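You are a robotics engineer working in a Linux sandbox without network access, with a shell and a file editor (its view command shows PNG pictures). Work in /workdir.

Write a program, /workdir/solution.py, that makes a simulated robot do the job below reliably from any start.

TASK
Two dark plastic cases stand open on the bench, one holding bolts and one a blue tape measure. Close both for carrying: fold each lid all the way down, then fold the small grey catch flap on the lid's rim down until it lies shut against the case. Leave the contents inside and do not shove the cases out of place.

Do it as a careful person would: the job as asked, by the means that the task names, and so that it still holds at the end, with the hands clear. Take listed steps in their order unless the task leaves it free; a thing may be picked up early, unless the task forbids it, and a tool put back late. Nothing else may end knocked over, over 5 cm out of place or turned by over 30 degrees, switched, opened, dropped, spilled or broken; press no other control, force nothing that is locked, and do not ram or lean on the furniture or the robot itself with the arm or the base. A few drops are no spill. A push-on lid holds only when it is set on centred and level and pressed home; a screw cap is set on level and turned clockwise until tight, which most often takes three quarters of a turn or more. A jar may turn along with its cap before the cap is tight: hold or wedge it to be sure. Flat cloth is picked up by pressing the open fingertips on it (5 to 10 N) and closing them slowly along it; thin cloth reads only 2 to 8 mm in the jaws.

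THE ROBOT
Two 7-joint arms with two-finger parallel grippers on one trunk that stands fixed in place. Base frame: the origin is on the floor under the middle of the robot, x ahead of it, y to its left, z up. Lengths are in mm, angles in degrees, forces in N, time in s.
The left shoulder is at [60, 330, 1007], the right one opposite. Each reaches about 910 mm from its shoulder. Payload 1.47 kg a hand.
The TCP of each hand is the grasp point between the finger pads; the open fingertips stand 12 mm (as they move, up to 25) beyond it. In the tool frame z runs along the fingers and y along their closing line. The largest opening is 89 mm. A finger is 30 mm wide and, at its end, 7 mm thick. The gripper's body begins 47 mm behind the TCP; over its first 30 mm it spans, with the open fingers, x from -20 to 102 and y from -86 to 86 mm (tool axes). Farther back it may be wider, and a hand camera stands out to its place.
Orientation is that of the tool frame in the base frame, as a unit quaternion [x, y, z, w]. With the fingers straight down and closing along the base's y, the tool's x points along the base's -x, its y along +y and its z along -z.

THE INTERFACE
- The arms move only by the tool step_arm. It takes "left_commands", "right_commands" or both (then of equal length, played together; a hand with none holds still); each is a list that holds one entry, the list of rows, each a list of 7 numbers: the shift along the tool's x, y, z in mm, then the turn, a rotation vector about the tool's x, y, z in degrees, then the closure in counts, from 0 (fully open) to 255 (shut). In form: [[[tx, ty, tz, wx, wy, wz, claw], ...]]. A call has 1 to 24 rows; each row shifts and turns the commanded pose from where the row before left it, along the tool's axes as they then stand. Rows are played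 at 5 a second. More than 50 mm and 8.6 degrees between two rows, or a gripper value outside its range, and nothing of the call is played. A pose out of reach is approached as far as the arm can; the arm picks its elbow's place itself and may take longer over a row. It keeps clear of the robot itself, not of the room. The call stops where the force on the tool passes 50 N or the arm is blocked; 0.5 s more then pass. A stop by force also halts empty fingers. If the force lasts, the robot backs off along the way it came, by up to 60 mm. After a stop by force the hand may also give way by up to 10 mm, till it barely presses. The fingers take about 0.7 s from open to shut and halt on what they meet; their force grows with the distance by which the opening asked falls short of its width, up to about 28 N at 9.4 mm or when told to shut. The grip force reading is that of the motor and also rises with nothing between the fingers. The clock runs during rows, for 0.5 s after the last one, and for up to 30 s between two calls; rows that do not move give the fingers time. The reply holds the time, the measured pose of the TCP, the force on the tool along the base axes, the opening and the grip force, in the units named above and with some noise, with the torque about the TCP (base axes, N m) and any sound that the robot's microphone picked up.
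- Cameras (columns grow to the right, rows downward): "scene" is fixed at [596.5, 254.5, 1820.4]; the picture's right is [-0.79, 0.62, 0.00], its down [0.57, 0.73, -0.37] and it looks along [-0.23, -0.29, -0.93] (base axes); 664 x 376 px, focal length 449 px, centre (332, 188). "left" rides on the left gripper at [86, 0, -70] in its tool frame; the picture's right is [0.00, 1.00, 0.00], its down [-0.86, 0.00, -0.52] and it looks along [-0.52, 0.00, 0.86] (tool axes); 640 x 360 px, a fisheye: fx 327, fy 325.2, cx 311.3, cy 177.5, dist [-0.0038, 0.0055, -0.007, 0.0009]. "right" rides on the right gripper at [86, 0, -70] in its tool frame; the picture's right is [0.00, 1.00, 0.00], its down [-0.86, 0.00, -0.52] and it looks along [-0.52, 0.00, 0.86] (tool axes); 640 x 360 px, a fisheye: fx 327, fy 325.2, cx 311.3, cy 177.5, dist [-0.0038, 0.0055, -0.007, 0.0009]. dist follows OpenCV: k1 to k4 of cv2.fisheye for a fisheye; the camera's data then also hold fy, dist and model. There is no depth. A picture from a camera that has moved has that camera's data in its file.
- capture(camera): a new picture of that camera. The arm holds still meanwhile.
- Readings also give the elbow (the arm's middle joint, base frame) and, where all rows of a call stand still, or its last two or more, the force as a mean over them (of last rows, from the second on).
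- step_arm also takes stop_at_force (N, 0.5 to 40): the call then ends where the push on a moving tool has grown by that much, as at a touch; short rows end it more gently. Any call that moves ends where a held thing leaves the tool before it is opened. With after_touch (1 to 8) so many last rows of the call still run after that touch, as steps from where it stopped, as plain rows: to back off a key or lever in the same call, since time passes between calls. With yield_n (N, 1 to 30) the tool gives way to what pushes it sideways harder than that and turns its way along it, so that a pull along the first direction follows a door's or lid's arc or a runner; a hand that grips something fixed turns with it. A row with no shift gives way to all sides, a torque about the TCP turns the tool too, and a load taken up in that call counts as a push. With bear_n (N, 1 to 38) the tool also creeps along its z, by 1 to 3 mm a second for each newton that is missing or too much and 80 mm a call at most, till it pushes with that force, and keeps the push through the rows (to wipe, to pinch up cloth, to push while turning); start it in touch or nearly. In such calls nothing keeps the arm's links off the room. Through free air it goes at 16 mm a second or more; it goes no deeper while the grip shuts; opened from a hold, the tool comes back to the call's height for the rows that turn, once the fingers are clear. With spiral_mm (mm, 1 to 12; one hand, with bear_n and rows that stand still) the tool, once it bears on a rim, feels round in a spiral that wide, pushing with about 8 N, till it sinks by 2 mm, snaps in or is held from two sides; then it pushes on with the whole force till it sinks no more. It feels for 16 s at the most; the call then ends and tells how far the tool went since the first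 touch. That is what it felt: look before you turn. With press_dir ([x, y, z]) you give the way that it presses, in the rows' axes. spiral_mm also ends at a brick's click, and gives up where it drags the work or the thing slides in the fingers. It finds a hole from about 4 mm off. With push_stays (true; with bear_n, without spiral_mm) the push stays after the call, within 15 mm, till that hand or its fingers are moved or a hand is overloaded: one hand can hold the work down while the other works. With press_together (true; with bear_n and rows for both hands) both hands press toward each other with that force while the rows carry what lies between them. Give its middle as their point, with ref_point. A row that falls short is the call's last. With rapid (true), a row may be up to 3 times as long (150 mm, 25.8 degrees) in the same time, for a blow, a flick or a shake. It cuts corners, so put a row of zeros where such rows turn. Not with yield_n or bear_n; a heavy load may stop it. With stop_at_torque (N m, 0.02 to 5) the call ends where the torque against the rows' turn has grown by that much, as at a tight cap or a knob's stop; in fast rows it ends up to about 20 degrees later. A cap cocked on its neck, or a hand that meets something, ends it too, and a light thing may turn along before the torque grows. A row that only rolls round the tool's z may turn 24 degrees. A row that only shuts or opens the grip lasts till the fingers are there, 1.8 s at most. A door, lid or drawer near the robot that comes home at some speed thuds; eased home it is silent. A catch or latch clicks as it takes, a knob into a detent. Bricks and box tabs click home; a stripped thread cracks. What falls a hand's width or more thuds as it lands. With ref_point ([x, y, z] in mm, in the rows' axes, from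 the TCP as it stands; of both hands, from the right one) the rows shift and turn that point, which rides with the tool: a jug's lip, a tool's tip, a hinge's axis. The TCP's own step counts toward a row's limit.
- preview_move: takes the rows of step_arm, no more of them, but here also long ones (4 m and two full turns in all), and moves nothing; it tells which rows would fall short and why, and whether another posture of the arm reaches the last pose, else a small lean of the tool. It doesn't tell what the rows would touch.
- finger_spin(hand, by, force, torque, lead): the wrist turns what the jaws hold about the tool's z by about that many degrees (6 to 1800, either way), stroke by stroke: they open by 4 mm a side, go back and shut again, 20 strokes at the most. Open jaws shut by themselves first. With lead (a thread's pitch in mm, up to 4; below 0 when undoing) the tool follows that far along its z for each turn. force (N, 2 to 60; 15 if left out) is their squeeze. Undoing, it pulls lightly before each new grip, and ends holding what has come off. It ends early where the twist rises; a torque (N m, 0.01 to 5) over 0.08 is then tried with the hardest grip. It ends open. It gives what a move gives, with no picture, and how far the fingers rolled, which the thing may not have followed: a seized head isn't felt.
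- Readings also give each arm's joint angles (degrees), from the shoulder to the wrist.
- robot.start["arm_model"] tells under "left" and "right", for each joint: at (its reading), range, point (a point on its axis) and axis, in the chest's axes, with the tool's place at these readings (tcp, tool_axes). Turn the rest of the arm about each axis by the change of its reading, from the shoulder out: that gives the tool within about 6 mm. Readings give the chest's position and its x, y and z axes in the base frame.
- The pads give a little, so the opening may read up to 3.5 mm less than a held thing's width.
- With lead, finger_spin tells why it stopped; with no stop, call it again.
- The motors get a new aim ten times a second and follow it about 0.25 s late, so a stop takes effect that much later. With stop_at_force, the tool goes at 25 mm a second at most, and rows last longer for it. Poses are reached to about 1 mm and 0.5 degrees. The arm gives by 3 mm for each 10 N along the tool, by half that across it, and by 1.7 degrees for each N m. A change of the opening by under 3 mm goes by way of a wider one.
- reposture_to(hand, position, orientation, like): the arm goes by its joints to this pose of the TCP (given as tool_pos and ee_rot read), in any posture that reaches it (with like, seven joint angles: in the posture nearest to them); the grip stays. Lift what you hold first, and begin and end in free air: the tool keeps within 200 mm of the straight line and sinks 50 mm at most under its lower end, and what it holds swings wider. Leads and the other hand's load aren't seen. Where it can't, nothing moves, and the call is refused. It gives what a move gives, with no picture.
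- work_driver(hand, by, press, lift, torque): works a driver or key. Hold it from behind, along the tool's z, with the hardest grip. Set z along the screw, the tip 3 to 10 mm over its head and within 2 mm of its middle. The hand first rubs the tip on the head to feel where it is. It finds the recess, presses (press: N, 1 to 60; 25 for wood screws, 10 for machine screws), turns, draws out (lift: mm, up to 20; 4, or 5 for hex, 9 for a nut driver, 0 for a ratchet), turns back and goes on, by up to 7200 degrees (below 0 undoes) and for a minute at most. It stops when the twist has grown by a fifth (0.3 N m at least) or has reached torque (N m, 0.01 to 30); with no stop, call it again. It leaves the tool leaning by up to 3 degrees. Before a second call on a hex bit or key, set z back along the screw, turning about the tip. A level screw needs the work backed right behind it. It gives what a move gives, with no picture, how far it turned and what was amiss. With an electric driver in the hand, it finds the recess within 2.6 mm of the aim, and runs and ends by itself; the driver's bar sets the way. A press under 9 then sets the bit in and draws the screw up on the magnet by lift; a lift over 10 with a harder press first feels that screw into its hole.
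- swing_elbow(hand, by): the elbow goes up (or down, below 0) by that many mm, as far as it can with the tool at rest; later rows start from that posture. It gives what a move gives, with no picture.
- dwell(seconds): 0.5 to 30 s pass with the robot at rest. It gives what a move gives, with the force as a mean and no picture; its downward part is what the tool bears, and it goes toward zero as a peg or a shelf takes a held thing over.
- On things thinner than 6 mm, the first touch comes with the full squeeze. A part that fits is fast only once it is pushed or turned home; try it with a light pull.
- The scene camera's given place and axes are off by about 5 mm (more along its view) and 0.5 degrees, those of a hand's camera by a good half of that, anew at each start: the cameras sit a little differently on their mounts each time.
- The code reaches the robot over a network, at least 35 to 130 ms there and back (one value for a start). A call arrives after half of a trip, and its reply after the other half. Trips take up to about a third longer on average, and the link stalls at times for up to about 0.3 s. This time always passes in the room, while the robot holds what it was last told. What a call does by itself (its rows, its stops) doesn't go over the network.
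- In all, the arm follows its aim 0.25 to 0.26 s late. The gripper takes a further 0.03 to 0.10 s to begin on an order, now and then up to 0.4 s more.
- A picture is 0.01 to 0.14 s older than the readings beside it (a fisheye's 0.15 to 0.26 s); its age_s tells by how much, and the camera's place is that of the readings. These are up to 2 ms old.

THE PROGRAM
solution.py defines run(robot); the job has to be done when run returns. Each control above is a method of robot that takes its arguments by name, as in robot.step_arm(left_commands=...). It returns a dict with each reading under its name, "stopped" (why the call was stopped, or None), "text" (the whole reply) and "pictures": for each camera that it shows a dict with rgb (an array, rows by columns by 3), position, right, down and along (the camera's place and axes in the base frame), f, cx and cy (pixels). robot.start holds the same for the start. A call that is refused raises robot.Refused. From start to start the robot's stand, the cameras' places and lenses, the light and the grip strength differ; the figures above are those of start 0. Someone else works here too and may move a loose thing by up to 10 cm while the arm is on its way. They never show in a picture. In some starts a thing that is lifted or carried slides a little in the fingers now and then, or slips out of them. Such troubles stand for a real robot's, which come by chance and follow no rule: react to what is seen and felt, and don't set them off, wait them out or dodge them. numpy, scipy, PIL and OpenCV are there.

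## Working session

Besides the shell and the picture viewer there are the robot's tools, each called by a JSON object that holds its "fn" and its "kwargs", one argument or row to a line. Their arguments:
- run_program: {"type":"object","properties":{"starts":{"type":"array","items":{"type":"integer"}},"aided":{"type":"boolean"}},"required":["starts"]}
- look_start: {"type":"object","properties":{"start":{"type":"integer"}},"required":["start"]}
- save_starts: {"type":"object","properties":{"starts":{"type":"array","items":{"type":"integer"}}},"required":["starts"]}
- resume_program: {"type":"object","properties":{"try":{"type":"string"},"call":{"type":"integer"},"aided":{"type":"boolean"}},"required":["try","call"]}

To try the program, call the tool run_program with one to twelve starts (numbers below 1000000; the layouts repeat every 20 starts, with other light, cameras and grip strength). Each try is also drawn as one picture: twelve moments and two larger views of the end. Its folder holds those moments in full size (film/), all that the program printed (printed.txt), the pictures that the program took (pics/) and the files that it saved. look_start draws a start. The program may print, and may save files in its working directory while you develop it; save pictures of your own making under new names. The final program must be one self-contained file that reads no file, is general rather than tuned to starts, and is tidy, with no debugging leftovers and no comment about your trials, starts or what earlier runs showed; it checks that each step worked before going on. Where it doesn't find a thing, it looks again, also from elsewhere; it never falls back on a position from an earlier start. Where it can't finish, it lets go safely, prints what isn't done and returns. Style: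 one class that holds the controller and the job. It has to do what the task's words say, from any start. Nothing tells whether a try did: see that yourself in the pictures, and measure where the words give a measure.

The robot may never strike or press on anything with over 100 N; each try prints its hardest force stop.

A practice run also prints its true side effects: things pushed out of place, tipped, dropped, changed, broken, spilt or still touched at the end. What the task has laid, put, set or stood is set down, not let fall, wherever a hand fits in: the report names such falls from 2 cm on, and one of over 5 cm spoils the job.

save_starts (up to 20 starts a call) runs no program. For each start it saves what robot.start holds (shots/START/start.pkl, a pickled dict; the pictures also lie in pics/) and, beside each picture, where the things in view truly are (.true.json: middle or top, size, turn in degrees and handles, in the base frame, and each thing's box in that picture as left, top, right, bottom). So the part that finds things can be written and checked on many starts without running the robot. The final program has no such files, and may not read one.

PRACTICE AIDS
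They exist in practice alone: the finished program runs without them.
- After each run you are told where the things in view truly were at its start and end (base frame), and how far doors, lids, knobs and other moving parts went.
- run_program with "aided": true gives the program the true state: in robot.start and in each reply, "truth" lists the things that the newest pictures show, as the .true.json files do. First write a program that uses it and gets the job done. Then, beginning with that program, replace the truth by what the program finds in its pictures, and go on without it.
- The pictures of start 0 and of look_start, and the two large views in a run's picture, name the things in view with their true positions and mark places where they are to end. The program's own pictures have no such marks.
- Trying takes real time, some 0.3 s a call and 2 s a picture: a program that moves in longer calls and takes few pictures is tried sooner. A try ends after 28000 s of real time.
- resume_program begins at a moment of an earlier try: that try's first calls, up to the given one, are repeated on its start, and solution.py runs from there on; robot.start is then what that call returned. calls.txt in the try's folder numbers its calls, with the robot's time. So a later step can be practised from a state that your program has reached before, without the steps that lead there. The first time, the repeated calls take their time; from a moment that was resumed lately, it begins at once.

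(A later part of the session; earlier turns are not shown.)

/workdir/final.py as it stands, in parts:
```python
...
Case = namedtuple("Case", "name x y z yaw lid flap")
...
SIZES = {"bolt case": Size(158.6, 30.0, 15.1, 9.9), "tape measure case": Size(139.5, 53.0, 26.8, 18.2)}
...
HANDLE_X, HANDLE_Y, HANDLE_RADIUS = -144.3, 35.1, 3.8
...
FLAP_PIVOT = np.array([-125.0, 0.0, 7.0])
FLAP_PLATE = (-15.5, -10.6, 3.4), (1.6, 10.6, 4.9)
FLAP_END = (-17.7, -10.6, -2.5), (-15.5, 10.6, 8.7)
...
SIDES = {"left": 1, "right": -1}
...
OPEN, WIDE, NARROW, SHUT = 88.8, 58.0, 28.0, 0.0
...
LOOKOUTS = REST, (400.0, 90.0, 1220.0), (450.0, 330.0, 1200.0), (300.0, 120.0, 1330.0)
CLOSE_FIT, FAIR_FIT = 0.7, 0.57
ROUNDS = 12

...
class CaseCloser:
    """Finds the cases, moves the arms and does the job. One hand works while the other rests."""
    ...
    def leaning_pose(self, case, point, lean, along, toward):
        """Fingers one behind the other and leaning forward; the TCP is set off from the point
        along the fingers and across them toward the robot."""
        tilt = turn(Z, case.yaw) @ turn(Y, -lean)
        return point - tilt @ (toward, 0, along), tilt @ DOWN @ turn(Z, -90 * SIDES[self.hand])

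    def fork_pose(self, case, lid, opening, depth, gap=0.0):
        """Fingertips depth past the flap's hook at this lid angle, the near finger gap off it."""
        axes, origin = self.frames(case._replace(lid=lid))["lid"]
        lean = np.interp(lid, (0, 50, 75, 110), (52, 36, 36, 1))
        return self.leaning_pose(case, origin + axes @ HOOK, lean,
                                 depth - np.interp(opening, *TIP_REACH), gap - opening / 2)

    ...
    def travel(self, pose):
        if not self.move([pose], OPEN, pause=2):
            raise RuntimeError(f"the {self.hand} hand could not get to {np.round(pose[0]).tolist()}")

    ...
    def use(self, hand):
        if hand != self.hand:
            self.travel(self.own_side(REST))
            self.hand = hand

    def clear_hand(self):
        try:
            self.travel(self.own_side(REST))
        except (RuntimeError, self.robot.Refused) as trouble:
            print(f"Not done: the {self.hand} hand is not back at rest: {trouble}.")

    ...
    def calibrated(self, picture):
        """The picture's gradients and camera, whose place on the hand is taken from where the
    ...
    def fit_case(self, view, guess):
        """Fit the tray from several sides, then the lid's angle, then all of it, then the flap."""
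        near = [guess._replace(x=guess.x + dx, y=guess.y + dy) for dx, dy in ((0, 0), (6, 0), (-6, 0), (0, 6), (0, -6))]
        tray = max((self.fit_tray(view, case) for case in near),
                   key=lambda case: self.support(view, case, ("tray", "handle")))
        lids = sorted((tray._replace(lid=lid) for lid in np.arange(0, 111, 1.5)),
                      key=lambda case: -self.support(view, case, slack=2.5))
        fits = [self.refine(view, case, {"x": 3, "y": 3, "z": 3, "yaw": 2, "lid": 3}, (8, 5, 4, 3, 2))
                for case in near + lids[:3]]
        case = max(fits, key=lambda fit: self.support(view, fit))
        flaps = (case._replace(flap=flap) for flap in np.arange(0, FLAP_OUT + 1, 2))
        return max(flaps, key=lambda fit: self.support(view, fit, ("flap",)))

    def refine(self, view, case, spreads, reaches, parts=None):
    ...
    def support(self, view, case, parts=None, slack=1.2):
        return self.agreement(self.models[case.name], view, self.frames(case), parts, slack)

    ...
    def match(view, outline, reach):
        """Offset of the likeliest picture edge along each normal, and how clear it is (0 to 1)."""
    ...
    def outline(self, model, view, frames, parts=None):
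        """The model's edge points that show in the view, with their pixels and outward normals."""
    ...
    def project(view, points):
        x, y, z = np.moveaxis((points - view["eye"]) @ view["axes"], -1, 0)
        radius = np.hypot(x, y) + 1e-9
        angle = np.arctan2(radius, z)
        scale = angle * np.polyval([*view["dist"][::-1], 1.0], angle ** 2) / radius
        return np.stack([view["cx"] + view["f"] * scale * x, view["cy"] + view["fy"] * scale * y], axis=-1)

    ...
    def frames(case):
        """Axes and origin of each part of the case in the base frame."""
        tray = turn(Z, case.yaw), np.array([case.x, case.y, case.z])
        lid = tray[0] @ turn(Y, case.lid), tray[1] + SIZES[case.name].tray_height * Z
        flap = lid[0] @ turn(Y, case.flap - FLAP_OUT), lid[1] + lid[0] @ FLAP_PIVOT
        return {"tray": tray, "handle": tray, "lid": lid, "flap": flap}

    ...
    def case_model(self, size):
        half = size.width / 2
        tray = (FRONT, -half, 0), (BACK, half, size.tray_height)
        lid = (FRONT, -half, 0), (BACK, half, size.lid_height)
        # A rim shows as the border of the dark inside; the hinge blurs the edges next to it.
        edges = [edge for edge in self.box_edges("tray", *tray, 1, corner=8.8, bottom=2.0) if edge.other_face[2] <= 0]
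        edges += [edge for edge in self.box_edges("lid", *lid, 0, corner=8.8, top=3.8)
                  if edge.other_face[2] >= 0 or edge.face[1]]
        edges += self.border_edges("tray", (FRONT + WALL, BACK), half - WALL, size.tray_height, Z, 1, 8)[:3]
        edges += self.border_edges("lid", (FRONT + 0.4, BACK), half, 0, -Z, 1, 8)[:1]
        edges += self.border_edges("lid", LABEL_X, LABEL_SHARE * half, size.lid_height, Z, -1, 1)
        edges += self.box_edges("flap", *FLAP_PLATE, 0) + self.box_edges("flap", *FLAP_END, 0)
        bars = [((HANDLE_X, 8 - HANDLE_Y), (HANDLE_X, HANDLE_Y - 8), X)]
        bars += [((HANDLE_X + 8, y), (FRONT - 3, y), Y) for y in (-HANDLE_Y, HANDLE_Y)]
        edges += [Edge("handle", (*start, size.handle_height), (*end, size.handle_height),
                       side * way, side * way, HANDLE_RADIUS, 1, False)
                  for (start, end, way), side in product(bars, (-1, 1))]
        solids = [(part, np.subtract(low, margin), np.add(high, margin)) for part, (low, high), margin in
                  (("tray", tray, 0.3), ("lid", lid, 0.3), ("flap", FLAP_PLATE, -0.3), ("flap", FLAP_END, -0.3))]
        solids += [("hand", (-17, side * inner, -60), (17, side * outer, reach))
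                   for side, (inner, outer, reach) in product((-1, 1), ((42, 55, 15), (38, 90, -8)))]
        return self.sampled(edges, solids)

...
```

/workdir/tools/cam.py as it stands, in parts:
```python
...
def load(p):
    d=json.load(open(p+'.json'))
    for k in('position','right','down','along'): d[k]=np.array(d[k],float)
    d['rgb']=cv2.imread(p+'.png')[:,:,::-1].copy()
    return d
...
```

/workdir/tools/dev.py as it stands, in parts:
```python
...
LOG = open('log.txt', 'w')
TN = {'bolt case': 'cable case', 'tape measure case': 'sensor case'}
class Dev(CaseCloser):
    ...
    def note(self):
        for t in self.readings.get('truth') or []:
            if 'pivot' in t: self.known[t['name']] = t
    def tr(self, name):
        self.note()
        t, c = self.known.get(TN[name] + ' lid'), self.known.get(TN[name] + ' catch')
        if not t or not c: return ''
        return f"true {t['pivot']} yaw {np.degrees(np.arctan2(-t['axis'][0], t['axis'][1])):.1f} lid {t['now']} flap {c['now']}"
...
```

```bash
cd /workdir && ls runs | tail -5 && sed -n 66,150p final.py && cat > tools/v4.py <<'EOF'
import sys,glob; sys.path.insert(0,'tools')
from v1 import *
for f in sorted(glob.glob('runs/011_*/data.pkl'))+['runs/009_start13/data.pkl']:
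    C=F.CaseCloser(NS(start=None))
    for d in pickle.load(open(f,'rb')):
        c=F.Case(*d['got'])
        if c.lid>10: continue
        C.hand=d['hand'];C.readings=d['r'];C.mounts[C.hand]=(d['mount'][0],9);w=C.calibrated(d['pic'])
        print(f[5:16],c.name[:4],c.flap,np.array([C.support(w,c._replace(flap=a),('flap',)) for a in (0,4,8,12,16,24,36,50,70,90)]))
EOF
python tools/v4.py
```

```text
009_start13
010_start13
011_start14
011_start15
011_start16

    # ------------------------------------------------------------------ the job

    def run(self):
        for self.hand in SIDES:
            self.clear_hand()
        for name in SIZES:
            try:
                self.close(name)
                print(f"The {name} is closed and its catch is shut.")
            except (RuntimeError, self.robot.Refused) as trouble:
                print(f"Not done: the {name} is not closed and latched: {trouble}.")
            self.clear_hand()

    def close(self, name):
        """Take one step at a time, each from a close look that also checks the step before."""
        case = self.find(name)
        for _ in range(ROUNDS):
            self.travel(self.fork_pose(case, case.lid, NARROW, -48, 8) if case.lid > LID_UP
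                        else self.tip_pose(case, -11, 50))
            seen = self.look(name, case)
            if not seen or not self.alike(seen, case):
                case = self.find(name, seen or case)
            elif seen.lid > LID_UP:
                self.lower_lid(seen)
                case = seen._replace(lid=0.0)
            elif seen.lid > LID_SHUT:
                self.press_lid(seen)
                case = seen._replace(lid=0.0)
            elif seen.flap > FLAP_SHUT:
                self.fold_flap(seen)
                case = seen._replace(flap=0.0)
            else:
                return
        raise RuntimeError("its lid is still up" if case.lid > LID_SHUT else "its flap was not seen shut")

    def lower_lid(self, case):
        """Straddle the flap, tip the lid forward and let it sink with its hook on the near finger."""
        self.move([], NARROW, pause=2)
        if not self.move([self.fork_pose(case, case.lid, NARROW, 13, 8)], NARROW, step=5, guard=4):
            self.back_off(NARROW)
            return
        tipping = [self.fork_pose(case, lid, NARROW, 13, 3) for lid in np.linspace(case.lid - 4, 55, 5)]
        sinking = [self.fork_pose(case, lid, WIDE, 11.5) for lid in (44, 36, 28, 20, 12, 6, 2)]
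        lowered = (self.move(tipping, NARROW, step=3, guard=8)
                   and self.move([self.fork_pose(case, 50, WIDE, 12)], WIDE, step=3, guard=8)
                   and self.move(sinking, WIDE, step=5, guard=8)
                   and self.move([self.fork_pose(case, -1.8, WIDE, 11.5)], WIDE, step=0.45, guard=5))
        if not lowered:
            self.back_off(WIDE)
            return
        place, axes = self.pose()
        heading = turn(Z, case.yaw)
        self.move([(place + heading @ shift, axes) for shift in ((-25, 0, 0), (-35, 0, 50))], WIDE, step=12)

    def press_lid(self, case):
        """Press a lid that stands ajar lightly down, near its front edge."""
        spot = (FRONT + 15, 0, SIZES[case.name].lid_height)
        above, onto = (self.leaning_pose(case, origin + axes @ spot + height * Z, 8, -np.interp(SHUT, *TIP_REACH), 0)
                       for (axes, origin), height in ((self.frames(case)["lid"], 25),
                                                      (self.frames(case._replace(lid=0))["lid"], -3)))
        self.move([], SHUT, pause=2)
        if self.move([above], SHUT, step=10):
            self.move([onto], SHUT, step=2, guard=5)
        self.back_off(SHUT)

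    def fold_flap(self, case):
        """Stroke the flap down with the shut fingertips, then nudge it in until it clicks."""
        self.move([], SHUT, pause=2)
        self.clicked = False
        if self.move([self.tip_pose(case, -10, 14)], SHUT, step=10):
            for ahead in range(-10, -5):
                if not self.move([self.tip_pose(case, ahead, -17)], SHUT, step=2, guard=6) or self.clicked:
                    break
        place, axes = self.pose()
        self.move([(place + turn(Z, case.yaw) @ (-8, 0, 5), axes), self.tip_pose(case, -11, 50)], SHUT, step=10)

    def find(self, name, last_seen=None):
        """The case as seen from in front of it, with the hand on its side waiting there."""
        case = last_seen and self.face(last_seen)
        for lookout, hand in product(LOOKOUTS, SIDES):
            if case:
                break
            self.use(hand)
            self.travel(self.own_side(lookout))
011_start14 bolt 90.0 [0.09 0.08 0.08 0.21 0.15 0.08 0.29 0.1  0.21 0.68]
011_start14 bolt 0.0 [0.41 0.37 0.32 0.27 0.33 0.31 0.31 0.18 0.28 0.29]
011_start14 tape 90.0 [0.07 0.05 0.08 0.09 0.14 0.09 0.22 0.11 0.15 0.69]
011_start14 tape 0.0 [0.53 0.39 0.34 0.29 0.32 0.25 0.23 0.22 0.28 0.09]
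011_start15 bolt 90.0 [0.07 0.1  0.11 0.18 0.12 0.09 0.24 0.08 0.19 0.7 ]
011_start15 bolt 0.0 [0.47 0.39 0.24 0.21 0.26 0.25 0.32 0.13 0.24 0.28]
011_start15 tape 90.0 [0.08 0.07 0.07 0.07 0.13 0.12 0.23 0.12 0.17 0.64]
011_start15 tape 2.0 [0.43 0.43 0.29 0.24 0.31 0.27 0.33 0.19 0.24 0.17]
011_start16 bolt 90.0 [0.09 0.12 0.1  0.16 0.15 0.06 0.27 0.12 0.21 0.73]
011_start16 bolt 2.0 [0.47 0.42 0.28 0.27 0.36 0.3  0.33 0.16 0.3  0.36]
011_start16 tape 90.0 [0.14 0.07 0.05 0.12 0.14 0.13 0.2  0.15 0.21 0.63]
011_start16 tape 0.0 [0.49 0.41 0.33 0.29 0.32 0.24 0.21 0.25 0.28 0.07]
009_start13 bolt 90.0 [0.07 0.11 0.09 0.17 0.13 0.13 0.26 0.14 0.26 0.72]
009_start13 bolt 0.0 [0.41 0.36 0.25 0.2  0.25 0.32 0.27 0.13 0.26 0.27]
009_start13 tape 90.0 [0.13 0.07 0.09 0.11 0.16 0.11 0.23 0.16 0.18 0.65]
009_start13 tape 0.0 [0.49 0.4  0.31 0.26 0.29 0.24 0.23 0.25 0.25 0.11]
```

```bash
cd /workdir && python - <<'EOF'
s=open('final.py').read()
s=s.replace("FLAP_PLATE = (-15.5, -10.6, 3.4), (1.6, 10.6, 4.9)","FLAP_PLATE = (-16.6, -10.6, 3.4), (1.6, 10.6, 4.9)\nFLAP_ROOT = (-2.5, -11.5, -3.0), (2.5, 11.5, 4.2)")
s=s.replace('''(("tray", tray, 0.3), ("lid", lid, 0.3), ("flap", FLAP_PLATE, -0.3), ("flap", FLAP_END, -0.3))]''','''(("tray", tray, 0.3), ("lid", lid, 0.3), ("flap", FLAP_PLATE, -0.3), ("flap", FLAP_END, -0.3),
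                   ("flap", FLAP_ROOT, 0.0))]''')
open('final.py','w').write(s)
EOF
python tools/v4.py
cat > tools/v5.py <<'EOF'
import sys,glob,cv2; sys.path.insert(0,'tools')
from v1 import *
ims=[]
for f in sorted(glob.glob('runs/011_*/data.pkl')):
    C=F.CaseCloser(NS(start=None))
    for d in pickle.load(open(f,'rb')):
        c=F.Case(*d['got'])
        if c.lid>10 or c.flap>10: continue
        C.hand=d['hand'];C.readings=d['r'];C.mounts[C.hand]=(d['mount'][0],9);w=C.calibrated(d['pic'])
        c=c._replace(flap=0);fr=C.frames(c);o=C.outline(C.models[c.name],w,fr,('flap',));off,cl=C.match(w,o,2.4);a=cl*np.exp(-.5*(off/1.2)**2)
        sc=6;im=cv2.resize((255*(w['rgb'][:,:,::-1]/255.)**.6).astype(np.uint8),None,fx=sc,fy=sc,interpolation=cv2.INTER_CUBIC)
        for p,q in zip(o['pixel'],a): cv2.circle(im,tuple(np.round((p+.5)*sc-.5).astype(int)),2,(0,int(255*min(1,q*1.5)),int(255*min(1,(1-q)*1.5))),-1)
        x0,y0=((C.project(w,fr['flap'][1]+fr['flap'][0]@[-8,0,3])-(25,38))*sc).astype(int); ims.append(im[y0:y0+76*sc,x0:x0+50*sc])
cv2.imwrite('viz/a.png',np.hstack(ims))
EOF
python tools/v5.py
```

```text
011_start14 bolt 90.0 [0.09 0.07 0.11 0.21 0.15 0.06 0.23 0.07 0.25 0.68]
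011_start14 bolt 0.0 [0.41 0.36 0.3  0.25 0.29 0.22 0.29 0.12 0.25 0.29]
011_start14 tape 90.0 [0.08 0.04 0.09 0.1  0.16 0.1  0.2  0.1  0.17 0.69]
011_start14 tape 0.0 [0.55 0.39 0.32 0.27 0.19 0.12 0.15 0.24 0.24 0.09]
011_start15 bolt 90.0 [0.07 0.11 0.13 0.17 0.11 0.08 0.22 0.04 0.21 0.72]
011_start15 bolt 0.0 [0.48 0.35 0.21 0.22 0.16 0.14 0.25 0.14 0.22 0.28]
011_start15 tape 90.0 [0.11 0.11 0.09 0.08 0.15 0.07 0.24 0.07 0.19 0.65]
011_start15 tape 2.0 [0.5  0.45 0.27 0.2  0.19 0.17 0.29 0.16 0.19 0.16]
011_start16 bolt 90.0 [0.1  0.12 0.09 0.19 0.16 0.05 0.23 0.11 0.25 0.72]
011_start16 bolt 2.0 [0.44 0.38 0.23 0.25 0.27 0.18 0.26 0.13 0.27 0.36]
011_start16 tape 90.0 [0.16 0.06 0.05 0.13 0.14 0.18 0.16 0.18 0.22 0.64]
011_start16 tape 0.0 [0.5  0.4  0.29 0.26 0.22 0.12 0.13 0.31 0.27 0.07]
009_start13 bolt 90.0 [0.07 0.12 0.08 0.17 0.13 0.12 0.24 0.08 0.25 0.72]
009_start13 bolt 0.0 [0.49 0.4  0.25 0.17 0.17 0.22 0.26 0.12 0.2  0.27]
009_start13 tape 90.0 [0.1  0.06 0.07 0.11 0.15 0.09 0.18 0.13 0.19 0.64]
009_start13 tape 0.0 [0.55 0.42 0.3  0.24 0.18 0.15 0.14 0.29 0.24 0.11]
```

View /workdir/viz/a.png

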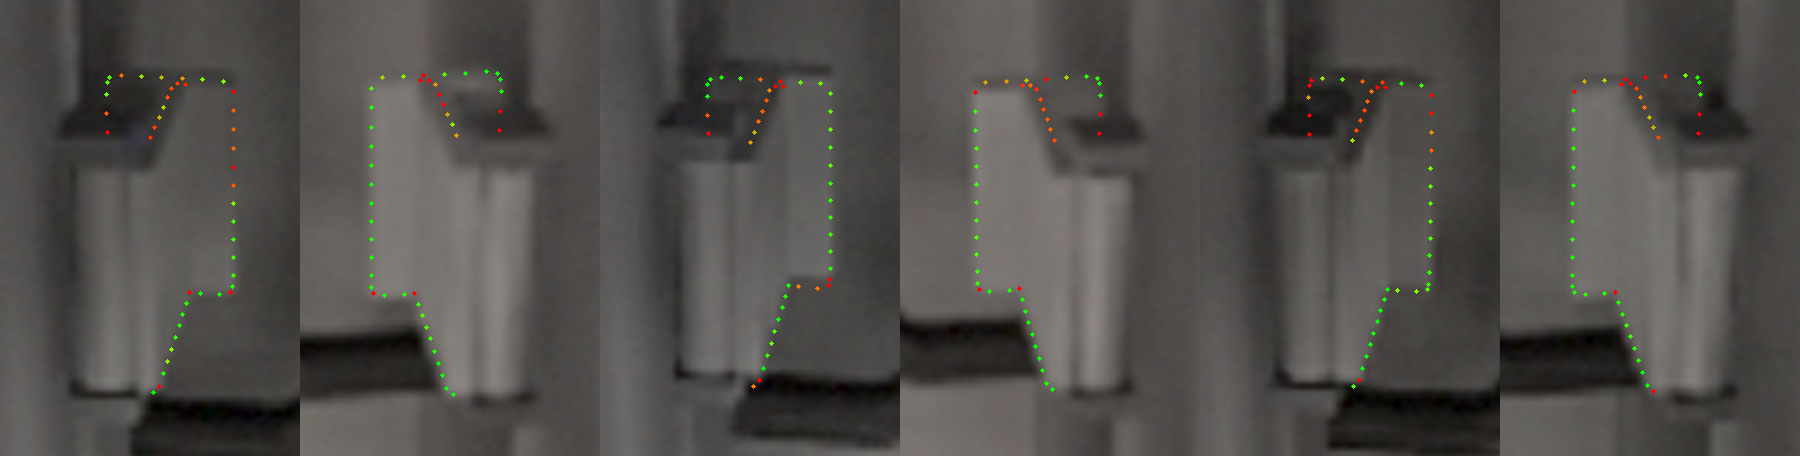

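```bash
cd /workdir && python - <<'EOF'
s=open('final.py').read()
s=s.replace('''        return max(flaps, key=lambda fit: self.support(view, fit, ("flap",)))''','''        return max(flaps, key=lambda fit: self.support(view, fit, ("flap",))
                   + EXPECTED_BONUS * (abs(fit.flap - guess.flap) < 5))''')
s=s.replace("CLOSE_FIT, FAIR_FIT = 0.7, 0.57","CLOSE_FIT, FAIR_FIT, EXPECTED_BONUS = 0.7, 0.57, 0.1")
s=s.replace("                case = seen._replace(flap=0.0)\n","                case = seen._replace(flap=0.0) if self.clicked else seen\n")
s=s.replace("ROUNDS = 12","ROUNDS = 10")
open('final.py','w').write(s)
EOF
cat > tools/x2.py <<'EOF'

class X2(Dev):
    def move(self, path, opening, **kw):
        if kw.get('step') == 0.45:
            name = self.cur.name
            for lid in np.arange(2, -1.9, -0.35):
                super().move([self.fork_pose(self.cur, lid, WIDE, 11.5)], WIDE, step=0.3)
                print('   cmd', round(lid, 2), self.tr(name), file=LOG)
            return True
        ok = super().move(path, opening, **kw)
        if hasattr(self, 'cur'): print('   ', self.tr(self.cur.name), file=LOG)
        return ok
    def lower_lid(self, case):
        self.cur = case; super().lower_lid(case)
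    def fold_flap(self, case): raise RuntimeError('skip')
def run(robot):
    d = X2(robot); d.note(); d.run()
EOF
cat final.py tools/dev.py tools/x2.py > solution.py
```

```text
(no output)
```

{"fn": "run_program", "kwargs": {
  "starts": [15],
  "aided": true
}}

```text
start 15: the program ran to its end; ended at 112 s after 60 calls; force stops 0; side effects: none; picture: runs/012_start15/film.png
truly, at the start (base frame, mm): cable case lid middle [586.0, 150.0, 992.0], turned to 73.9 degrees (shut 0.0, open 110.0); cable case catch middle [564.0, 150.0, 1061.0], turned to 90.0 degrees (shut 0.0, open 90.0); sensor case lid middle [615.0, -100.0, 1018.0], turned to 74.0 degrees (shut 0.0, open 110.0); sensor case catch middle [584.0, -100.0, 1084.0], turned to 90.0 degrees (shut 0.0, open 90.0); ten-millimetre bolt middle [500.0, 150.0, 913.0], turned -90.0 degrees; tape measure middle [550.0, -100.0, 937.0], turned -90.0 degrees; ten-millimetre bolt middle [530.0, 150.0, 913.0], turned -90.0 degrees; cable case middle [518.0, 150.0, 917.0], turned -90.0 degrees; sensor case middle [538.0, -100.0, 928.0], turned -90.0 degrees
truly, at the end (base frame, mm): cable case lid middle [534.0, 151.0, 941.0], turned to -0.0 degrees (shut 0.0, open 110.0); cable case catch middle [462.0, 152.0, 939.0], turned to 90.0 degrees (shut 0.0, open 90.0); sensor case lid middle [551.0, -100.0, 973.0], turned to -0.0 degrees (shut 0.0, open 110.0); sensor case catch middle [479.0, -100.0, 962.0], turned to 90.0 degrees (shut 0.0, open 90.0); copper wire reel middle [500.0, -318.0, 932.0], turned -90.0 degrees; socket set case catch middle [714.0, -309.0, 1262.0], turned to -0.0 degrees (shut 0.0, open 90.0); charger case catch middle [715.0, 245.0, 1197.0], turned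 to -0.0 degrees (shut 0.0, open 90.0); cable case middle [522.0, 151.0, 917.0], turned -91.0 degrees; tape measure middle [551.0, -100.0, 937.0], turned -90.0 degrees; sensor case middle [539.0, -100.0, 928.0], turned -90.0 degrees; socket set case middle [768.0, -309.0, 1249.0], turned -90.0 degrees
truly, parts that move: cable case lid turns from 0 (shut) to 110 (open) degrees: 73.9 at the start, -0 to 73.9 on the way, -0 at the end; cable case catch turns from 0 (shut) to 90 (open) degrees: 90 at the start, 90 to 90 on the way, 90 at the end; sensor case lid turns from 0 (shut) to 110 (open) degrees: 74 at the start, -0 to 74 on the way, -0 at the end; sensor case catch turns from 0 (shut) to 90 (open) degrees: 90 at the start, 90 to 90 on the way, 90 at the end; socket set case catch turns from 0 (shut) to 90 (open) degrees: -0 at the start, -0 to -0 on the way, -0 at the end; charger case catch turns from 0 (shut) to 90 (open) degrees: -0 at the start, -0 to -0 on the way, -0 at the end; charger case lid turns from 0 (shut) to 110 (open) degrees: -0 at the start, -0 to -0 on the way, -0 at the end; socket set case lid turns from 0 (shut) to 110 (open) degrees: -0 at the start, -0 to -0 on the way, -0 at the end
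Not done: the bolt case is not closed and latched: skip.
Not done: the tape measure case is not closed and latched: skip.
```

```bash
cd /workdir && python - <<'EOF'
import re
L=open('runs/012_start15/log.txt').read().split('\n')
for a,b in zip(L,L[1:]):
    if a.startswith('  t=') and 'true' in b and not b.startswith('LOOK'):
        print(re.sub(r' F=.*? w=\S+','',a).replace('ok=1 ','').strip(),'|',re.sub(r'true \[(\d+).*?yaw \S+',r'x\1',b).strip())
EOF
```

```text
t=17.0 l p=[516, 150, 1130] off= | x592 lid 73.9 flap 90.0
t=20.2 l p=[555, 151, 1081] off=[0.0, 1.3, -0.8] | x592 lid 73.9 flap 90.0
t=24.4 l p=[516, 150, 1066] off=[-0.7, -0.2, -0.1] | x592 lid 54.0 flap 90.0
t=25.6 l p=[522, 150, 1068] off=[0.0, 0.2, 0.7] | x592 lid 50.7 flap 90.0
t=32.1 l p=[461, 149, 969] off=[0.2, -0.7, 0.2] | x594 lid 2.0 flap 90.0
t=33.3 l p=[461, 151, 968] off=[0.7, 0.7, -0.8] | cmd 2.0 x595 lid 1.7 flap 90.0
t=34.7 l p=[460, 150, 969] off=[-0.4, -0.2, 0.5] | cmd 1.65 x595 lid 1.2 flap 90.0
t=36.2 l p=[460, 149, 968] off=[-0.4, -1.5, 0.3] | cmd 1.3 x595 lid 0.8 flap 90.0
t=38.2 l p=[461, 150, 967] off=[0.3, -0.4, 0.7] | cmd 0.95 x596 lid 0.7 flap 90.0
t=40.0 l p=[460, 151, 965] off=[0.1, 0.6, -0.6] | cmd 0.6 x596 lid -0.0 flap 90.0
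t=41.2 l p=[460, 151, 965] off=[0.2, 0.5, 0.3] | cmd 0.25 x596 lid -0.0 flap 90.0
t=42.8 l p=[460, 150, 964] off=[-0.1, -0.2, 0.1] | cmd -0.1 x596 lid -0.0 flap 90.0
t=44.1 l p=[460, 150, 963] off=[-0.0, 0.1, 0.2] | cmd -0.45 x596 lid -0.0 flap 90.0
t=45.5 l p=[460, 150, 962] off=[-0.2, 0.0, -0.0] | cmd -0.8 x596 lid -0.0 flap 90.0
t=46.8 l p=[460, 150, 961] off=[0.1, -0.1, -0.1] | cmd -1.15 x596 lid -0.0 flap 90.0
t=47.9 l p=[460, 150, 960] off=[-0.1, -0.4, -0.2] | cmd -1.5 x596 lid -0.0 flap 90.0
t=49.4 l p=[460, 150, 959] off=[0.1, 0.2, -0.3] | cmd -1.85 x596 lid -0.0 flap 90.0
t=51.6 l p=[425, 151, 1009] off=[0.2, 0.2, -0.1] | x596 lid -0.0 flap 90.0
t=54.0 l p=[446, 150, 1011] off=[-0.8, -0.4, 0.3] | x596 lid -0.0 flap 90.0
t=58.4 l p=[329, 281, 1250] off=[-0.6, 1.2, 0.5] | x596 lid -0.0 flap 90.0
t=59.6 l p=[331, 279, 1250] off=[0.8, -0.7, 0.3] | x596 lid -0.0 flap 90.0
t=62.9 l p=[331, 281, 1250] off=[0.6, 0.6, -0.5] | x596 lid -0.0 flap 90.0
t=65.2 r p=[434, -102, 1189] off=[1.3, 0.1, 0.6] | x596 lid -0.0 flap 90.0
t=69.9 r p=[539, -100, 1155] off=[0.1, 0.4, 1.2] | x596 lid -0.0 flap 90.0
t=72.2 r p=[539, -100, 1155] off= | x612 lid 74.0 flap 90.0
t=75.4 r p=[574, -100, 1102] off=[-0.4, -0.6, -2.3] | x612 lid 74.0 flap 90.0
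t=79.6 r p=[536, -98, 1089] off=[0.3, 1.2, 0.4] | x612 lid 54.1 flap 90.0
t=80.6 r p=[542, -100, 1090] off=[0.9, -0.3, -0.5] | x612 lid 50.1 flap 90.0
t=87.1 r p=[480, -99, 992] off=[-0.2, -0.2, 0.0] | x612 lid 1.9 flap 90.0
t=87.9 r p=[480, -100, 992] off=[-0.2, -0.3, 0.1] | cmd 2.0 x612 lid 1.9 flap 90.0
t=89.3 r p=[480, -98, 991] off=[0.3, 0.8, -0.0] | cmd 1.65 x613 lid 1.5 flap 90.0
t=90.7 r p=[480, -99, 990] off=[0.5, -0.2, -0.3] | cmd 1.3 x613 lid 1.1 flap 90.0
t=91.9 r p=[479, -99, 988] off=[-0.7, 0.5, -0.8]  ['heard: thud'] | cmd 0.95 x613 lid 0.3 flap 90.0
t=93.0 r p=[480, -99, 988] off=[0.4, 0.2, 0.4] | cmd 0.6 x613 lid 0.5 flap 90.0
t=94.6 r p=[479, -99, 987] off=[-0.6, -0.0, 0.1] | cmd 0.25 x613 lid -0.0 flap 90.0
t=96.0 r p=[479, -99, 987] off=[0.2, 0.1, 1.0] | cmd -0.1 x613 lid 0.0 flap 90.0
t=98.0 r p=[480, -99, 985] off=[0.5, -0.2, -0.4] | cmd -0.45 x613 lid -0.0 flap 90.0
t=99.2 r p=[480, -99, 985] off=[0.6, -0.2, 0.5] | cmd -0.8 x613 lid -0.0 flap 90.0
t=100.7 r p=[478, -100, 983] off=[-0.6, -0.7, -0.5] | cmd -1.15 x613 lid -0.0 flap 90.0
t=102.1 r p=[480, -99, 982] off=[0.5, -0.0, -0.9] | cmd -1.5 x613 lid -0.0 flap 90.0
t=103.1 r p=[479, -99, 982] off=[-0.4, 0.2, 0.3] | cmd -1.85 x613 lid -0.0 flap 90.0
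t=105.3 r p=[442, -99, 1032] off=[-2.0, 0.3, -0.2] | x613 lid -0.0 flap 90.0
t=107.7 r p=[466, -99, 1033] off=[0.6, 0.2, -0.5] | x613 lid -0.0 flap 90.0
t=112.2 r p=[331, -282, 1250] off=[0.8, -2.2, 0.2] | x613 lid -0.0 flap 90.0
```

```bash
cd /workdir && python - <<'EOF'
s=open('final.py').read()
s=s.replace('''                   and self.move([self.fork_pose(case, -1.8, WIDE, 11.5)], WIDE, step=0.45, guard=5))''','''                   and self.move([self.fork_pose(case, -0.2, WIDE, 11.5)], WIDE, step=0.25, guard=5)
                   and self.move([self.fork_pose(case, -1.8, WIDE, 11.5)], WIDE, step=1, guard=5))''')
open('final.py','w').write(s)
EOF
cat > tools/x3.py <<'EOF'

PLANS = [
    dict(b=(100, 0, 0), t=(100, 0, 0)),
    dict(b=(-40, -70, 20), t=(-50, 20, -20)),
    dict(b=(30, 90, -25), t=(0, 60, 25)),
]
class X3(Dev):
    stale = None
    def drag(self, name, dx, dy, dyaw):
        t = self.known[TN[name] + ' lid']; c = Case(name, t['pivot'][0], t['pivot'][1], 900., 0., 74., 90.)
        self.use('left' if name[0] == 'b' else 'right')
        def at(c, h):
            a, o = self.frames(c)['tray']
            return self.leaning_pose(c, o + a @ (HANDLE_X, 0, SIZES[name].handle_height - 6 + h), 8, -24.6, 0)
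        self.travel(at(c, 200)); self.move([at(c, 40)], 24, pause=2); self.move([at(c, 0)], 24, step=5)
        self.move([], 4, pause=3)
        n = c._replace(x=c.x + dx, y=c.y + dy, yaw=dyaw)
        self.move([at(n, 0)], 4, step=5); self.move([], 24, pause=3); self.move([at(n, 200)], 24); self.clear_hand()
    def before(self):
        self.rng = np.random.default_rng(int(abs(self.readings['left_tool_pos'][0]) * 10))
        for self.hand in SIDES: self.clear_hand()
        p = PLANS[PLAN]
        for name in SIZES:
            if name[0] in p: self.drag(name, *p[name[0]])
        print('--- dragged', file=LOG); self.faked = set()
    def find(self, name, last_seen=None):
        c = super().find(name, last_seen)
        if FAKE and name not in self.faked:
            self.faked.add(name); a = self.rng.uniform(0, 6.28); r = self.rng.uniform(15, 100)
            print('--- stale by', round(r * np.cos(a)), round(r * np.sin(a)), file=LOG)
            c = c._replace(x=min(c.x + r * np.cos(a), 700), y=c.y + r * np.sin(a))
        return c
def run(robot):
    d = X3(robot); d.note(); d.before()
    try: d.run()
    finally: pickle.dump(d.data, open('data.pkl', 'wb'))
EOF
cat > tools/mk.sh <<'EOF'
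cat final.py tools/dev.py tools/x3.py > solution.py; echo "PLAN, FAKE = $1, $2" >> solution.py
EOF
cat > tools/lg.sh <<'EOF'
for d in runs/$1_*; do echo == $d; sed -n '/--- dragged/,$p' $d/log.txt | grep -E "LOOK|heard|ok=0|reach|stale" | sed -E 's/ mount.*//; s/ off=.*w=[0-9.]+//; s/LOOK (l|r)[a-z]+/\1/' | cut -c1-170; done
EOF
sh tools/mk.sh 0 1
```

```text
(no output)
```

{"fn": "run_program", "kwargs": {
  "starts": [17],
  "aided": true
}}

```text
start 17: the program ran to its end; ended at 166 s after 70 calls; force stops 0; side effects: back case was pushed out of place; far case was pushed out of place; picture: runs/013_start17/film.png
truly, at the start (base frame, mm): cable case lid middle [586.0, 150.0, 992.0], turned to 73.9 degrees (shut 0.0, open 110.0); cable case catch middle [564.0, 150.0, 1061.0], turned to 90.0 degrees (shut 0.0, open 90.0); sensor case lid middle [615.0, -100.0, 1018.0], turned to 74.0 degrees (shut 0.0, open 110.0); sensor case catch middle [584.0, -100.0, 1084.0], turned to 90.0 degrees (shut 0.0, open 90.0)
truly, at the end (base frame, mm): cable case lid middle [631.0, 151.0, 941.0], turned to -0.0 degrees (shut 0.0, open 110.0); cable case catch middle [565.0, 152.0, 928.0], turned to -0.0 degrees (shut 0.0, open 90.0); sensor case lid middle [622.0, -98.0, 973.0], turned to -0.0 degrees (shut 0.0, open 110.0); sensor case catch middle [556.0, -99.0, 951.0], turned to -0.0 degrees (shut 0.0, open 90.0); copper wire reel middle [500.0, -318.0, 932.0], turned -90.0 degrees; socket set case catch middle [714.0, -309.0, 1262.0], turned to -0.0 degrees (shut 0.0, open 90.0); charger case catch middle [715.0, 245.0, 1197.0], turned to -0.0 degrees (shut 0.0, open 90.0); socket set case middle [768.0, -309.0, 1249.0], turned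 -90.0 degrees
truly, parts that move: cable case lid turns from 0 (shut) to 110 (open) degrees: 73.9 at the start, -0 to 73.9 on the way, -0 at the end; cable case catch turns from 0 (shut) to 90 (open) degrees: 90 at the start, -0 to 90 on the way, -0 at the end; sensor case lid turns from 0 (shut) to 110 (open) degrees: 74 at the start, -0 to 74 on the way, -0 at the end; sensor case catch turns from 0 (shut) to 90 (open) degrees: 90 at the start, -0 to 90 on the way, -0 at the end; charger case catch turns from 0 (shut) to 90 (open) degrees: -0 at the start, -0 to -0 on the way, -0 at the end; charger case lid turns from 0 (shut) to 110 (open) degrees: -0 at the start, -0 to -0 on the way, -0 at the end; socket set case lid turns from 0 (shut) to 110 (open) degrees: -0 at the start, -0 to -0 on the way, -0 at the end; socket set case catch turns from 0 (shut) to 90 (open) degrees: -0 at the start, -0 to -0 on the way, -0 at the end
The bolt case is closed and its catch is shut.
The tape measure case is closed and its catch is shut.
```

```bash
cd /workdir && sh tools/lg.sh 013; sh tools/mk.sh 1 1
```

```text
== runs/013_start17
l bolt [692.1, 149.1, 896.1, 0.1, -0.2, 90.0] 0.84 true [691.0, 151.0, 930.0] yaw -0.6 lid -0.0 flap 89.9
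l bolt [688.7, 149.8, 900.1, -0.3, 0.1, 90.0] 0.81 true [691.0, 151.0, 930.0] yaw -0.6 lid -0.0 flap 89.9
--- stale by 8 -17
l bolt [691.8, 151.4, 899.9, -0.1, -0.2, 90.0] 0.77 true [691.0, 151.0, 930.0] yaw -0.6 lid -0.0 flap 89.9
l bolt [688.9, 149.6, 900.5, -0.3, -0.4, 90.0] 0.81 true [691.0, 151.0, 930.0] yaw -0.6 lid -0.0 flap 89.9
l bolt [691.8, 151.2, 900.0, -0.1, -0.1, 90.0] 0.81 true [691.0, 151.0, 930.0] yaw -0.6 lid -0.0 flap 89.9
  t=92.1 l ok=1 p=[547, 152, 942]  ['heard: click']
l bolt [692.8, 150.3, 900.2, -0.2, 0.0, 0.0] 0.78 true [692.0, 151.0, 930.0] yaw -0.6 lid -0.0 flap -0.0
l tape [682.3, -101.7, 899.1, 0.6, 37.5, 86.0] 0.85 true [682.0, -98.0, 953.0] yaw 0.6 lid 65.3 flap 90.0
r tape [682.7, -98.6, 899.1, 0.9, 65.8, 88.0] 0.81 true [682.0, -98.0, 953.0] yaw 0.6 lid 65.3 flap 90.0
--- stale by 18 29
r tape [681.9, -97.6, 899.3, 0.7, 65.6, 90.0] 0.79 true [682.0, -98.0, 953.0] yaw 0.6 lid 65.3 flap 90.0
r tape [682.3, -98.5, 899.7, 1.0, 65.4, 90.0] 0.8 true [682.0, -98.0, 953.0] yaw 0.6 lid 65.3 flap 90.0
r tape [681.9, -97.3, 899.2, 0.9, 65.7, 90.0] 0.82 true [682.0, -98.0, 953.0] yaw 0.6 lid 65.3 flap 90.0
  t=143.6 r ok=1 p=[550, -101, 987]  ['heard: thud']
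r tape [682.7, -97.1, 899.1, 0.7, 0.5, 90.0] 0.79 true [683.0, -97.0, 953.0] yaw 0.6 lid -0.0 flap 90.0
  t=157.9 r ok=1 p=[538, -99, 966]  ['heard: click']
r tape [683.2, -96.8, 899.2, 0.5, 0.6, 2.0] 0.78 true [684.0, -97.0, 953.0] yaw 0.6 lid -0.0 flap -0.0
```

{"fn": "run_program", "kwargs": {
  "starts": [18],
  "aided": true
}}

```text
start 18: the program ran to its end; ended at 159 s after 70 calls; force stops 0; side effects: far case was pushed out of place; back case was pushed out of place; picture: runs/014_start18/film.png
truly, at the start (base frame, mm): cable case lid middle [586.0, 150.0, 992.0], turned to 73.9 degrees (shut 0.0, open 110.0); cable case catch middle [564.0, 150.0, 1061.0], turned to 90.0 degrees (shut 0.0, open 90.0); sensor case lid middle [615.0, -100.0, 1018.0], turned to 74.0 degrees (shut 0.0, open 110.0); sensor case catch middle [584.0, -100.0, 1084.0], turned to 90.0 degrees (shut 0.0, open 90.0); ten-millimetre bolt middle [500.0, 150.0, 913.0], turned -90.0 degrees; ten-millimetre bolt middle [530.0, 150.0, 913.0], turned -90.0 degrees; cable case middle [518.0, 150.0, 917.0], turned -90.0 degrees; ten-millimetre bolt middle [560.0, 150.0, 913.0], turned -90.0 degrees; tape measure middle [550.0, -100.0, 937.0], turned -90.0 degrees; sensor case middle [538.0, -100.0, 928.0], turned -90.0 degrees
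truly, at the end (base frame, mm): cable case lid middle [481.0, 119.0, 941.0], turned to -0.0 degrees (shut 0.0, open 110.0); cable case catch middle [415.0, 114.0, 928.0], turned to 0.1 degrees (shut 0.0, open 90.0); sensor case lid middle [479.0, -46.0, 973.0], turned to -0.0 degrees (shut 0.0, open 110.0); sensor case catch middle [414.0, -36.0, 951.0], turned to -0.0 degrees (shut 0.0, open 90.0); copper wire reel middle [500.0, -318.0, 932.0], turned -90.0 degrees; socket set case catch middle [714.0, -309.0, 1262.0], turned to -0.0 degrees (shut 0.0, open 90.0); charger case catch middle [715.0, 245.0, 1197.0], turned to -0.0 degrees (shut 0.0, open 90.0); cable case middle [469.0, 118.0, 917.0], turned -86.0 degrees; tape measure middle [474.0, -46.0, 937.0], turned -100.0 degrees; sensor case middle [467.0, -44.0, 928.0], turned -98.0 degrees; socket set case middle [768.0, -309.0, 1249.0], turned -90.0 degrees
truly, parts that move: cable case lid turns from 0 (shut) to 110 (open) degrees: 73.9 at the start, -0 to 73.9 on the way, -0 at the end; cable case catch turns from 0 (shut) to 90 (open) degrees: 90 at the start, 0.1 to 90 on the way, 0.1 at the end; sensor case lid turns from 0 (shut) to 110 (open) degrees: 74 at the start, -0 to 74 on the way, -0 at the end; sensor case catch turns from 0 (shut) to 90 (open) degrees: 90 at the start, -0 to 90 on the way, -0 at the end; socket set case lid turns from 0 (shut) to 110 (open) degrees: -0 at the start, -0 to -0 on the way, -0 at the end; socket set case catch turns from 0 (shut) to 90 (open) degrees: -0 at the start, -0 to -0 on the way, -0 at the end; bit case catch turns from 0 (shut) to 90 (open) degrees: -0 at the start, -0 to -0 on the way, -0 at the end; bit case lid turns from 0 (shut) to 110 (open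) degrees: -0 at the start, -0 to -0 on the way, -0 at the end
Not done: the right hand is not back at rest: the right hand could not get to [330.0, -280.0, 1250.0].
The bolt case is closed and its catch is shut.
The tape measure case is closed and its catch is shut.
```

```bash
cd /workdir && sh tools/lg.sh 014; sh tools/mk.sh 2 1
```

```text
== runs/014_start18
l bolt [542.6, 121.6, 900.7, 4.1, -0.3, 90.0] 0.78 true [542.0, 123.0, 930.0] yaw 4.0 lid -0.0 flap 89.9
l bolt [543.1, 123.3, 898.1, 4.3, -0.5, 88.0] 0.76 true [542.0, 123.0, 930.0] yaw 4.0 lid -0.0 flap 89.9
--- stale by 76 -26
l bolt [542.0, 124.5, 899.7, 4.0, -0.4, 86.0] 0.74 true [542.0, 123.0, 930.0] yaw 4.0 lid -0.0 flap 89.9
l bolt [542.9, 123.5, 897.7, 4.4, -0.4, 90.0] 0.75 true [542.0, 123.0, 930.0] yaw 4.0 lid -0.0 flap 89.9
l bolt [542.4, 123.9, 899.7, 4.1, -0.2, 90.0] 0.77 true [542.0, 123.0, 930.0] yaw 4.0 lid -0.0 flap 89.9
  t=85.3 l ok=1 p=[397, 113, 943]  ['heard: click']
l bolt [543.2, 123.6, 899.7, 4.1, -0.1, 2.0] 0.73 true [543.0, 123.0, 930.0] yaw 4.0 lid -0.0 flap 0.1
l tape [542.2, -57.0, 899.3, -7.5, 64.7, 90.0] 0.77 true [540.0, -55.0, 953.0] yaw -8.0 lid 64.7 flap 90.0
r tape [539.8, -55.3, 898.7, -8.1, 65.2, 90.0] 0.83 true [540.0, -55.0, 953.0] yaw -8.0 lid 64.7 flap 90.0
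--- stale by -36 -41
r tape [539.5, -53.5, 900.8, -8.1, 64.5, 90.0] 0.84 true [540.0, -55.0, 953.0] yaw -8.0 lid 64.7 flap 90.0
r tape [539.1, -55.1, 900.3, -8.1, 64.7, 90.0] 0.84 true [540.0, -55.0, 953.0] yaw -8.0 lid 64.7 flap 90.0
r tape [539.2, -54.1, 900.0, -8.2, 64.8, 90.0] 0.83 true [540.0, -55.0, 953.0] yaw -8.0 lid 64.7 flap 90.0
r tape [539.9, -53.6, 899.7, -8.3, 0.2, 90.0] 0.75 true [540.0, -55.0, 953.0] yaw -8.0 lid -0.0 flap 90.0
  t=151.1 r ok=1 p=[397, -33, 966]  ['heard: click']
r tape [540.0, -53.8, 899.5, -8.3, 0.3, 0.0] 0.75 true [540.0, -55.0, 953.0] yaw -8.6 lid -0.0 flap -0.0
```

{"fn": "run_program", "kwargs": {
  "starts": [19],
  "aided": true
}}

```text
start 19: the program ran to its end; ended at 121 s after 59 calls; force stops 1, the hardest at 50 N; side effects: far case was pushed out of place; picture: runs/015_start19/film.png
truly, at the start (base frame, mm): cable case lid middle [586.0, 150.0, 992.0], turned to 73.9 degrees (shut 0.0, open 110.0); cable case catch middle [564.0, 150.0, 1061.0], turned to 90.0 degrees (shut 0.0, open 90.0); sensor case lid middle [615.0, -100.0, 1018.0], turned to 74.0 degrees (shut 0.0, open 110.0); sensor case catch middle [584.0, -100.0, 1084.0], turned to 90.0 degrees (shut 0.0, open 90.0); bit case catch middle [714.0, -141.0, 1258.0], turned to -0.0 degrees (shut 0.0, open 90.0); tape measure middle [550.0, -100.0, 937.0], turned -90.0 degrees; copper wire reel middle [500.0, -318.0, 932.0], turned -90.0 degrees; sensor case middle [538.0, -100.0, 928.0], turned -90.0 degrees; bit case middle [768.0, -141.0, 1247.0], turned -90.0 degrees; bit case lid middle [781.0, -141.0, 1272.0], turned to -0.0 degrees (shut 0.0, open 110.0); socket set case middle [768.0, -309.0, 1249.0], turned -90.0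 degrees; ten-millimetre bolt middle [500.0, 150.0, 913.0], turned -90.0 degrees
truly, at the end (base frame, mm): cable case lid middle [574.0, 262.0, 941.0], turned to -0.0 degrees (shut 0.0, open 110.0); cable case catch middle [512.0, 287.0, 928.0], turned to -0.0 degrees (shut 0.0, open 90.0); sensor case lid middle [541.0, -88.0, 973.0], turned to -0.0 degrees (shut 0.0, open 110.0); sensor case catch middle [475.0, -97.0, 951.0], turned to -0.0 degrees (shut 0.0, open 90.0); copper wire reel middle [500.0, -318.0, 932.0], turned -90.0 degrees; socket set case catch middle [714.0, -309.0, 1262.0], turned to -0.0 degrees (shut 0.0, open 90.0); charger case catch middle [715.0, 245.0, 1197.0], turned to -0.0 degrees (shut 0.0, open 90.0); bit case catch middle [714.0, -141.0, 1258.0], turned to -0.0 degrees (shut 0.0, open 90.0); cable case middle [562.0, 267.0, 917.0], turned -112.0 degrees; sensor case middle [529.0, -89.0, 928.0], turned -82.0 degrees
truly, parts that move: cable case lid turns from 0 (shut) to 110 (open) degrees: 73.9 at the start, -0 to 73.9 on the way, -0 at the end; cable case catch turns from 0 (shut) to 90 (open) degrees: 90 at the start, -0 to 90 on the way, -0 at the end; sensor case lid turns from 0 (shut) to 110 (open) degrees: 74 at the start, -0 to 74 on the way, -0 at the end; sensor case catch turns from 0 (shut) to 90 (open) degrees: 90 at the start, -0 to 90 on the way, -0 at the end; bit case catch turns from 0 (shut) to 90 (open) degrees: -0 at the start, -0 to -0 on the way, -0 at the end; bit case lid turns from 0 (shut) to 110 (open) degrees: -0 at the start, -0 to -0 on the way, -0 at the end; charger case catch turns from 0 (shut) to 90 (open) degrees: -0 at the start, -0 to -0 on the way, -0 at the end; charger case lid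 turns from 0 (shut) to 110 (open) degrees: -0 at the start, -0 to -0 on the way, -0 at the end
The bolt case is closed and its catch is shut.
The tape measure case is closed and its catch is shut.
```

```bash
cd /workdir && sh tools/lg.sh 015
```

```text
== runs/015_start19
l bolt [629.2, 236.9, 899.7, -22.4, -0.2, 90.0] 0.83 true [630.0, 239.0, 930.0] yaw -21.7 lid -0.0 flap 90.0
l bolt [629.5, 239.1, 901.3, -22.1, -0.2, 86.0] 0.83 true [630.0, 239.0, 930.0] yaw -21.7 lid -0.0 flap 90.0
--- stale by 52 -66
l bolt [629.8, 238.3, 899.6, -22.3, 0.2, 90.0] 0.82 true [630.0, 239.0, 930.0] yaw -21.7 lid -0.0 flap 90.0
l bolt [629.3, 238.2, 900.2, -22.2, -0.4, 90.0] 0.81 true [630.0, 239.0, 930.0] yaw -21.7 lid -0.0 flap 90.0
l bolt [629.7, 237.8, 899.5, -22.2, 0.4, 90.0] 0.78 true [630.0, 239.0, 930.0] yaw -21.7 lid -0.0 flap 90.0
  t=78.2 l ok=1 p=[495, 293, 943]  ['heard: click']
l bolt [630.2, 237.6, 899.6, -22.2, 0.4, 2.0] 0.73 true [631.0, 239.0, 930.0] yaw -21.7 lid -0.0 flap -0.0
l tape [600.4, -84.1, 897.4, 7.5, -0.1, 88.0] 0.79 true [601.0, -79.0, 953.0] yaw 8.0 lid -0.0 flap 89.9
r tape [601.2, -80.3, 899.9, 7.9, 0.1, 84.0] 0.84 true [601.0, -79.0, 953.0] yaw 8.0 lid -0.0 flap 89.9
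--- stale by 0 -23
r tape [600.5, -78.9, 899.0, 8.2, 0.3, 88.0] 0.75 true [601.0, -79.0, 953.0] yaw 8.0 lid -0.0 flap 89.9
r tape [601.1, -80.1, 899.7, 8.0, -0.1, 88.0] 0.82 true [601.0, -79.0, 953.0] yaw 8.0 lid -0.0 flap 89.9
r tape [600.8, -79.4, 899.5, 8.1, 0.3, 90.0] 0.78 true [601.0, -79.0, 953.0] yaw 8.0 lid -0.0 flap 89.9
  t=113.6 r ok=1 p=[458, -99, 965]  ['heard: click']
r tape [601.6, -78.9, 899.6, 7.9, 0.4, 0.0] 0.75 true [602.0, -79.0, 953.0] yaw 8.0 lid -0.0 flap -0.0
```

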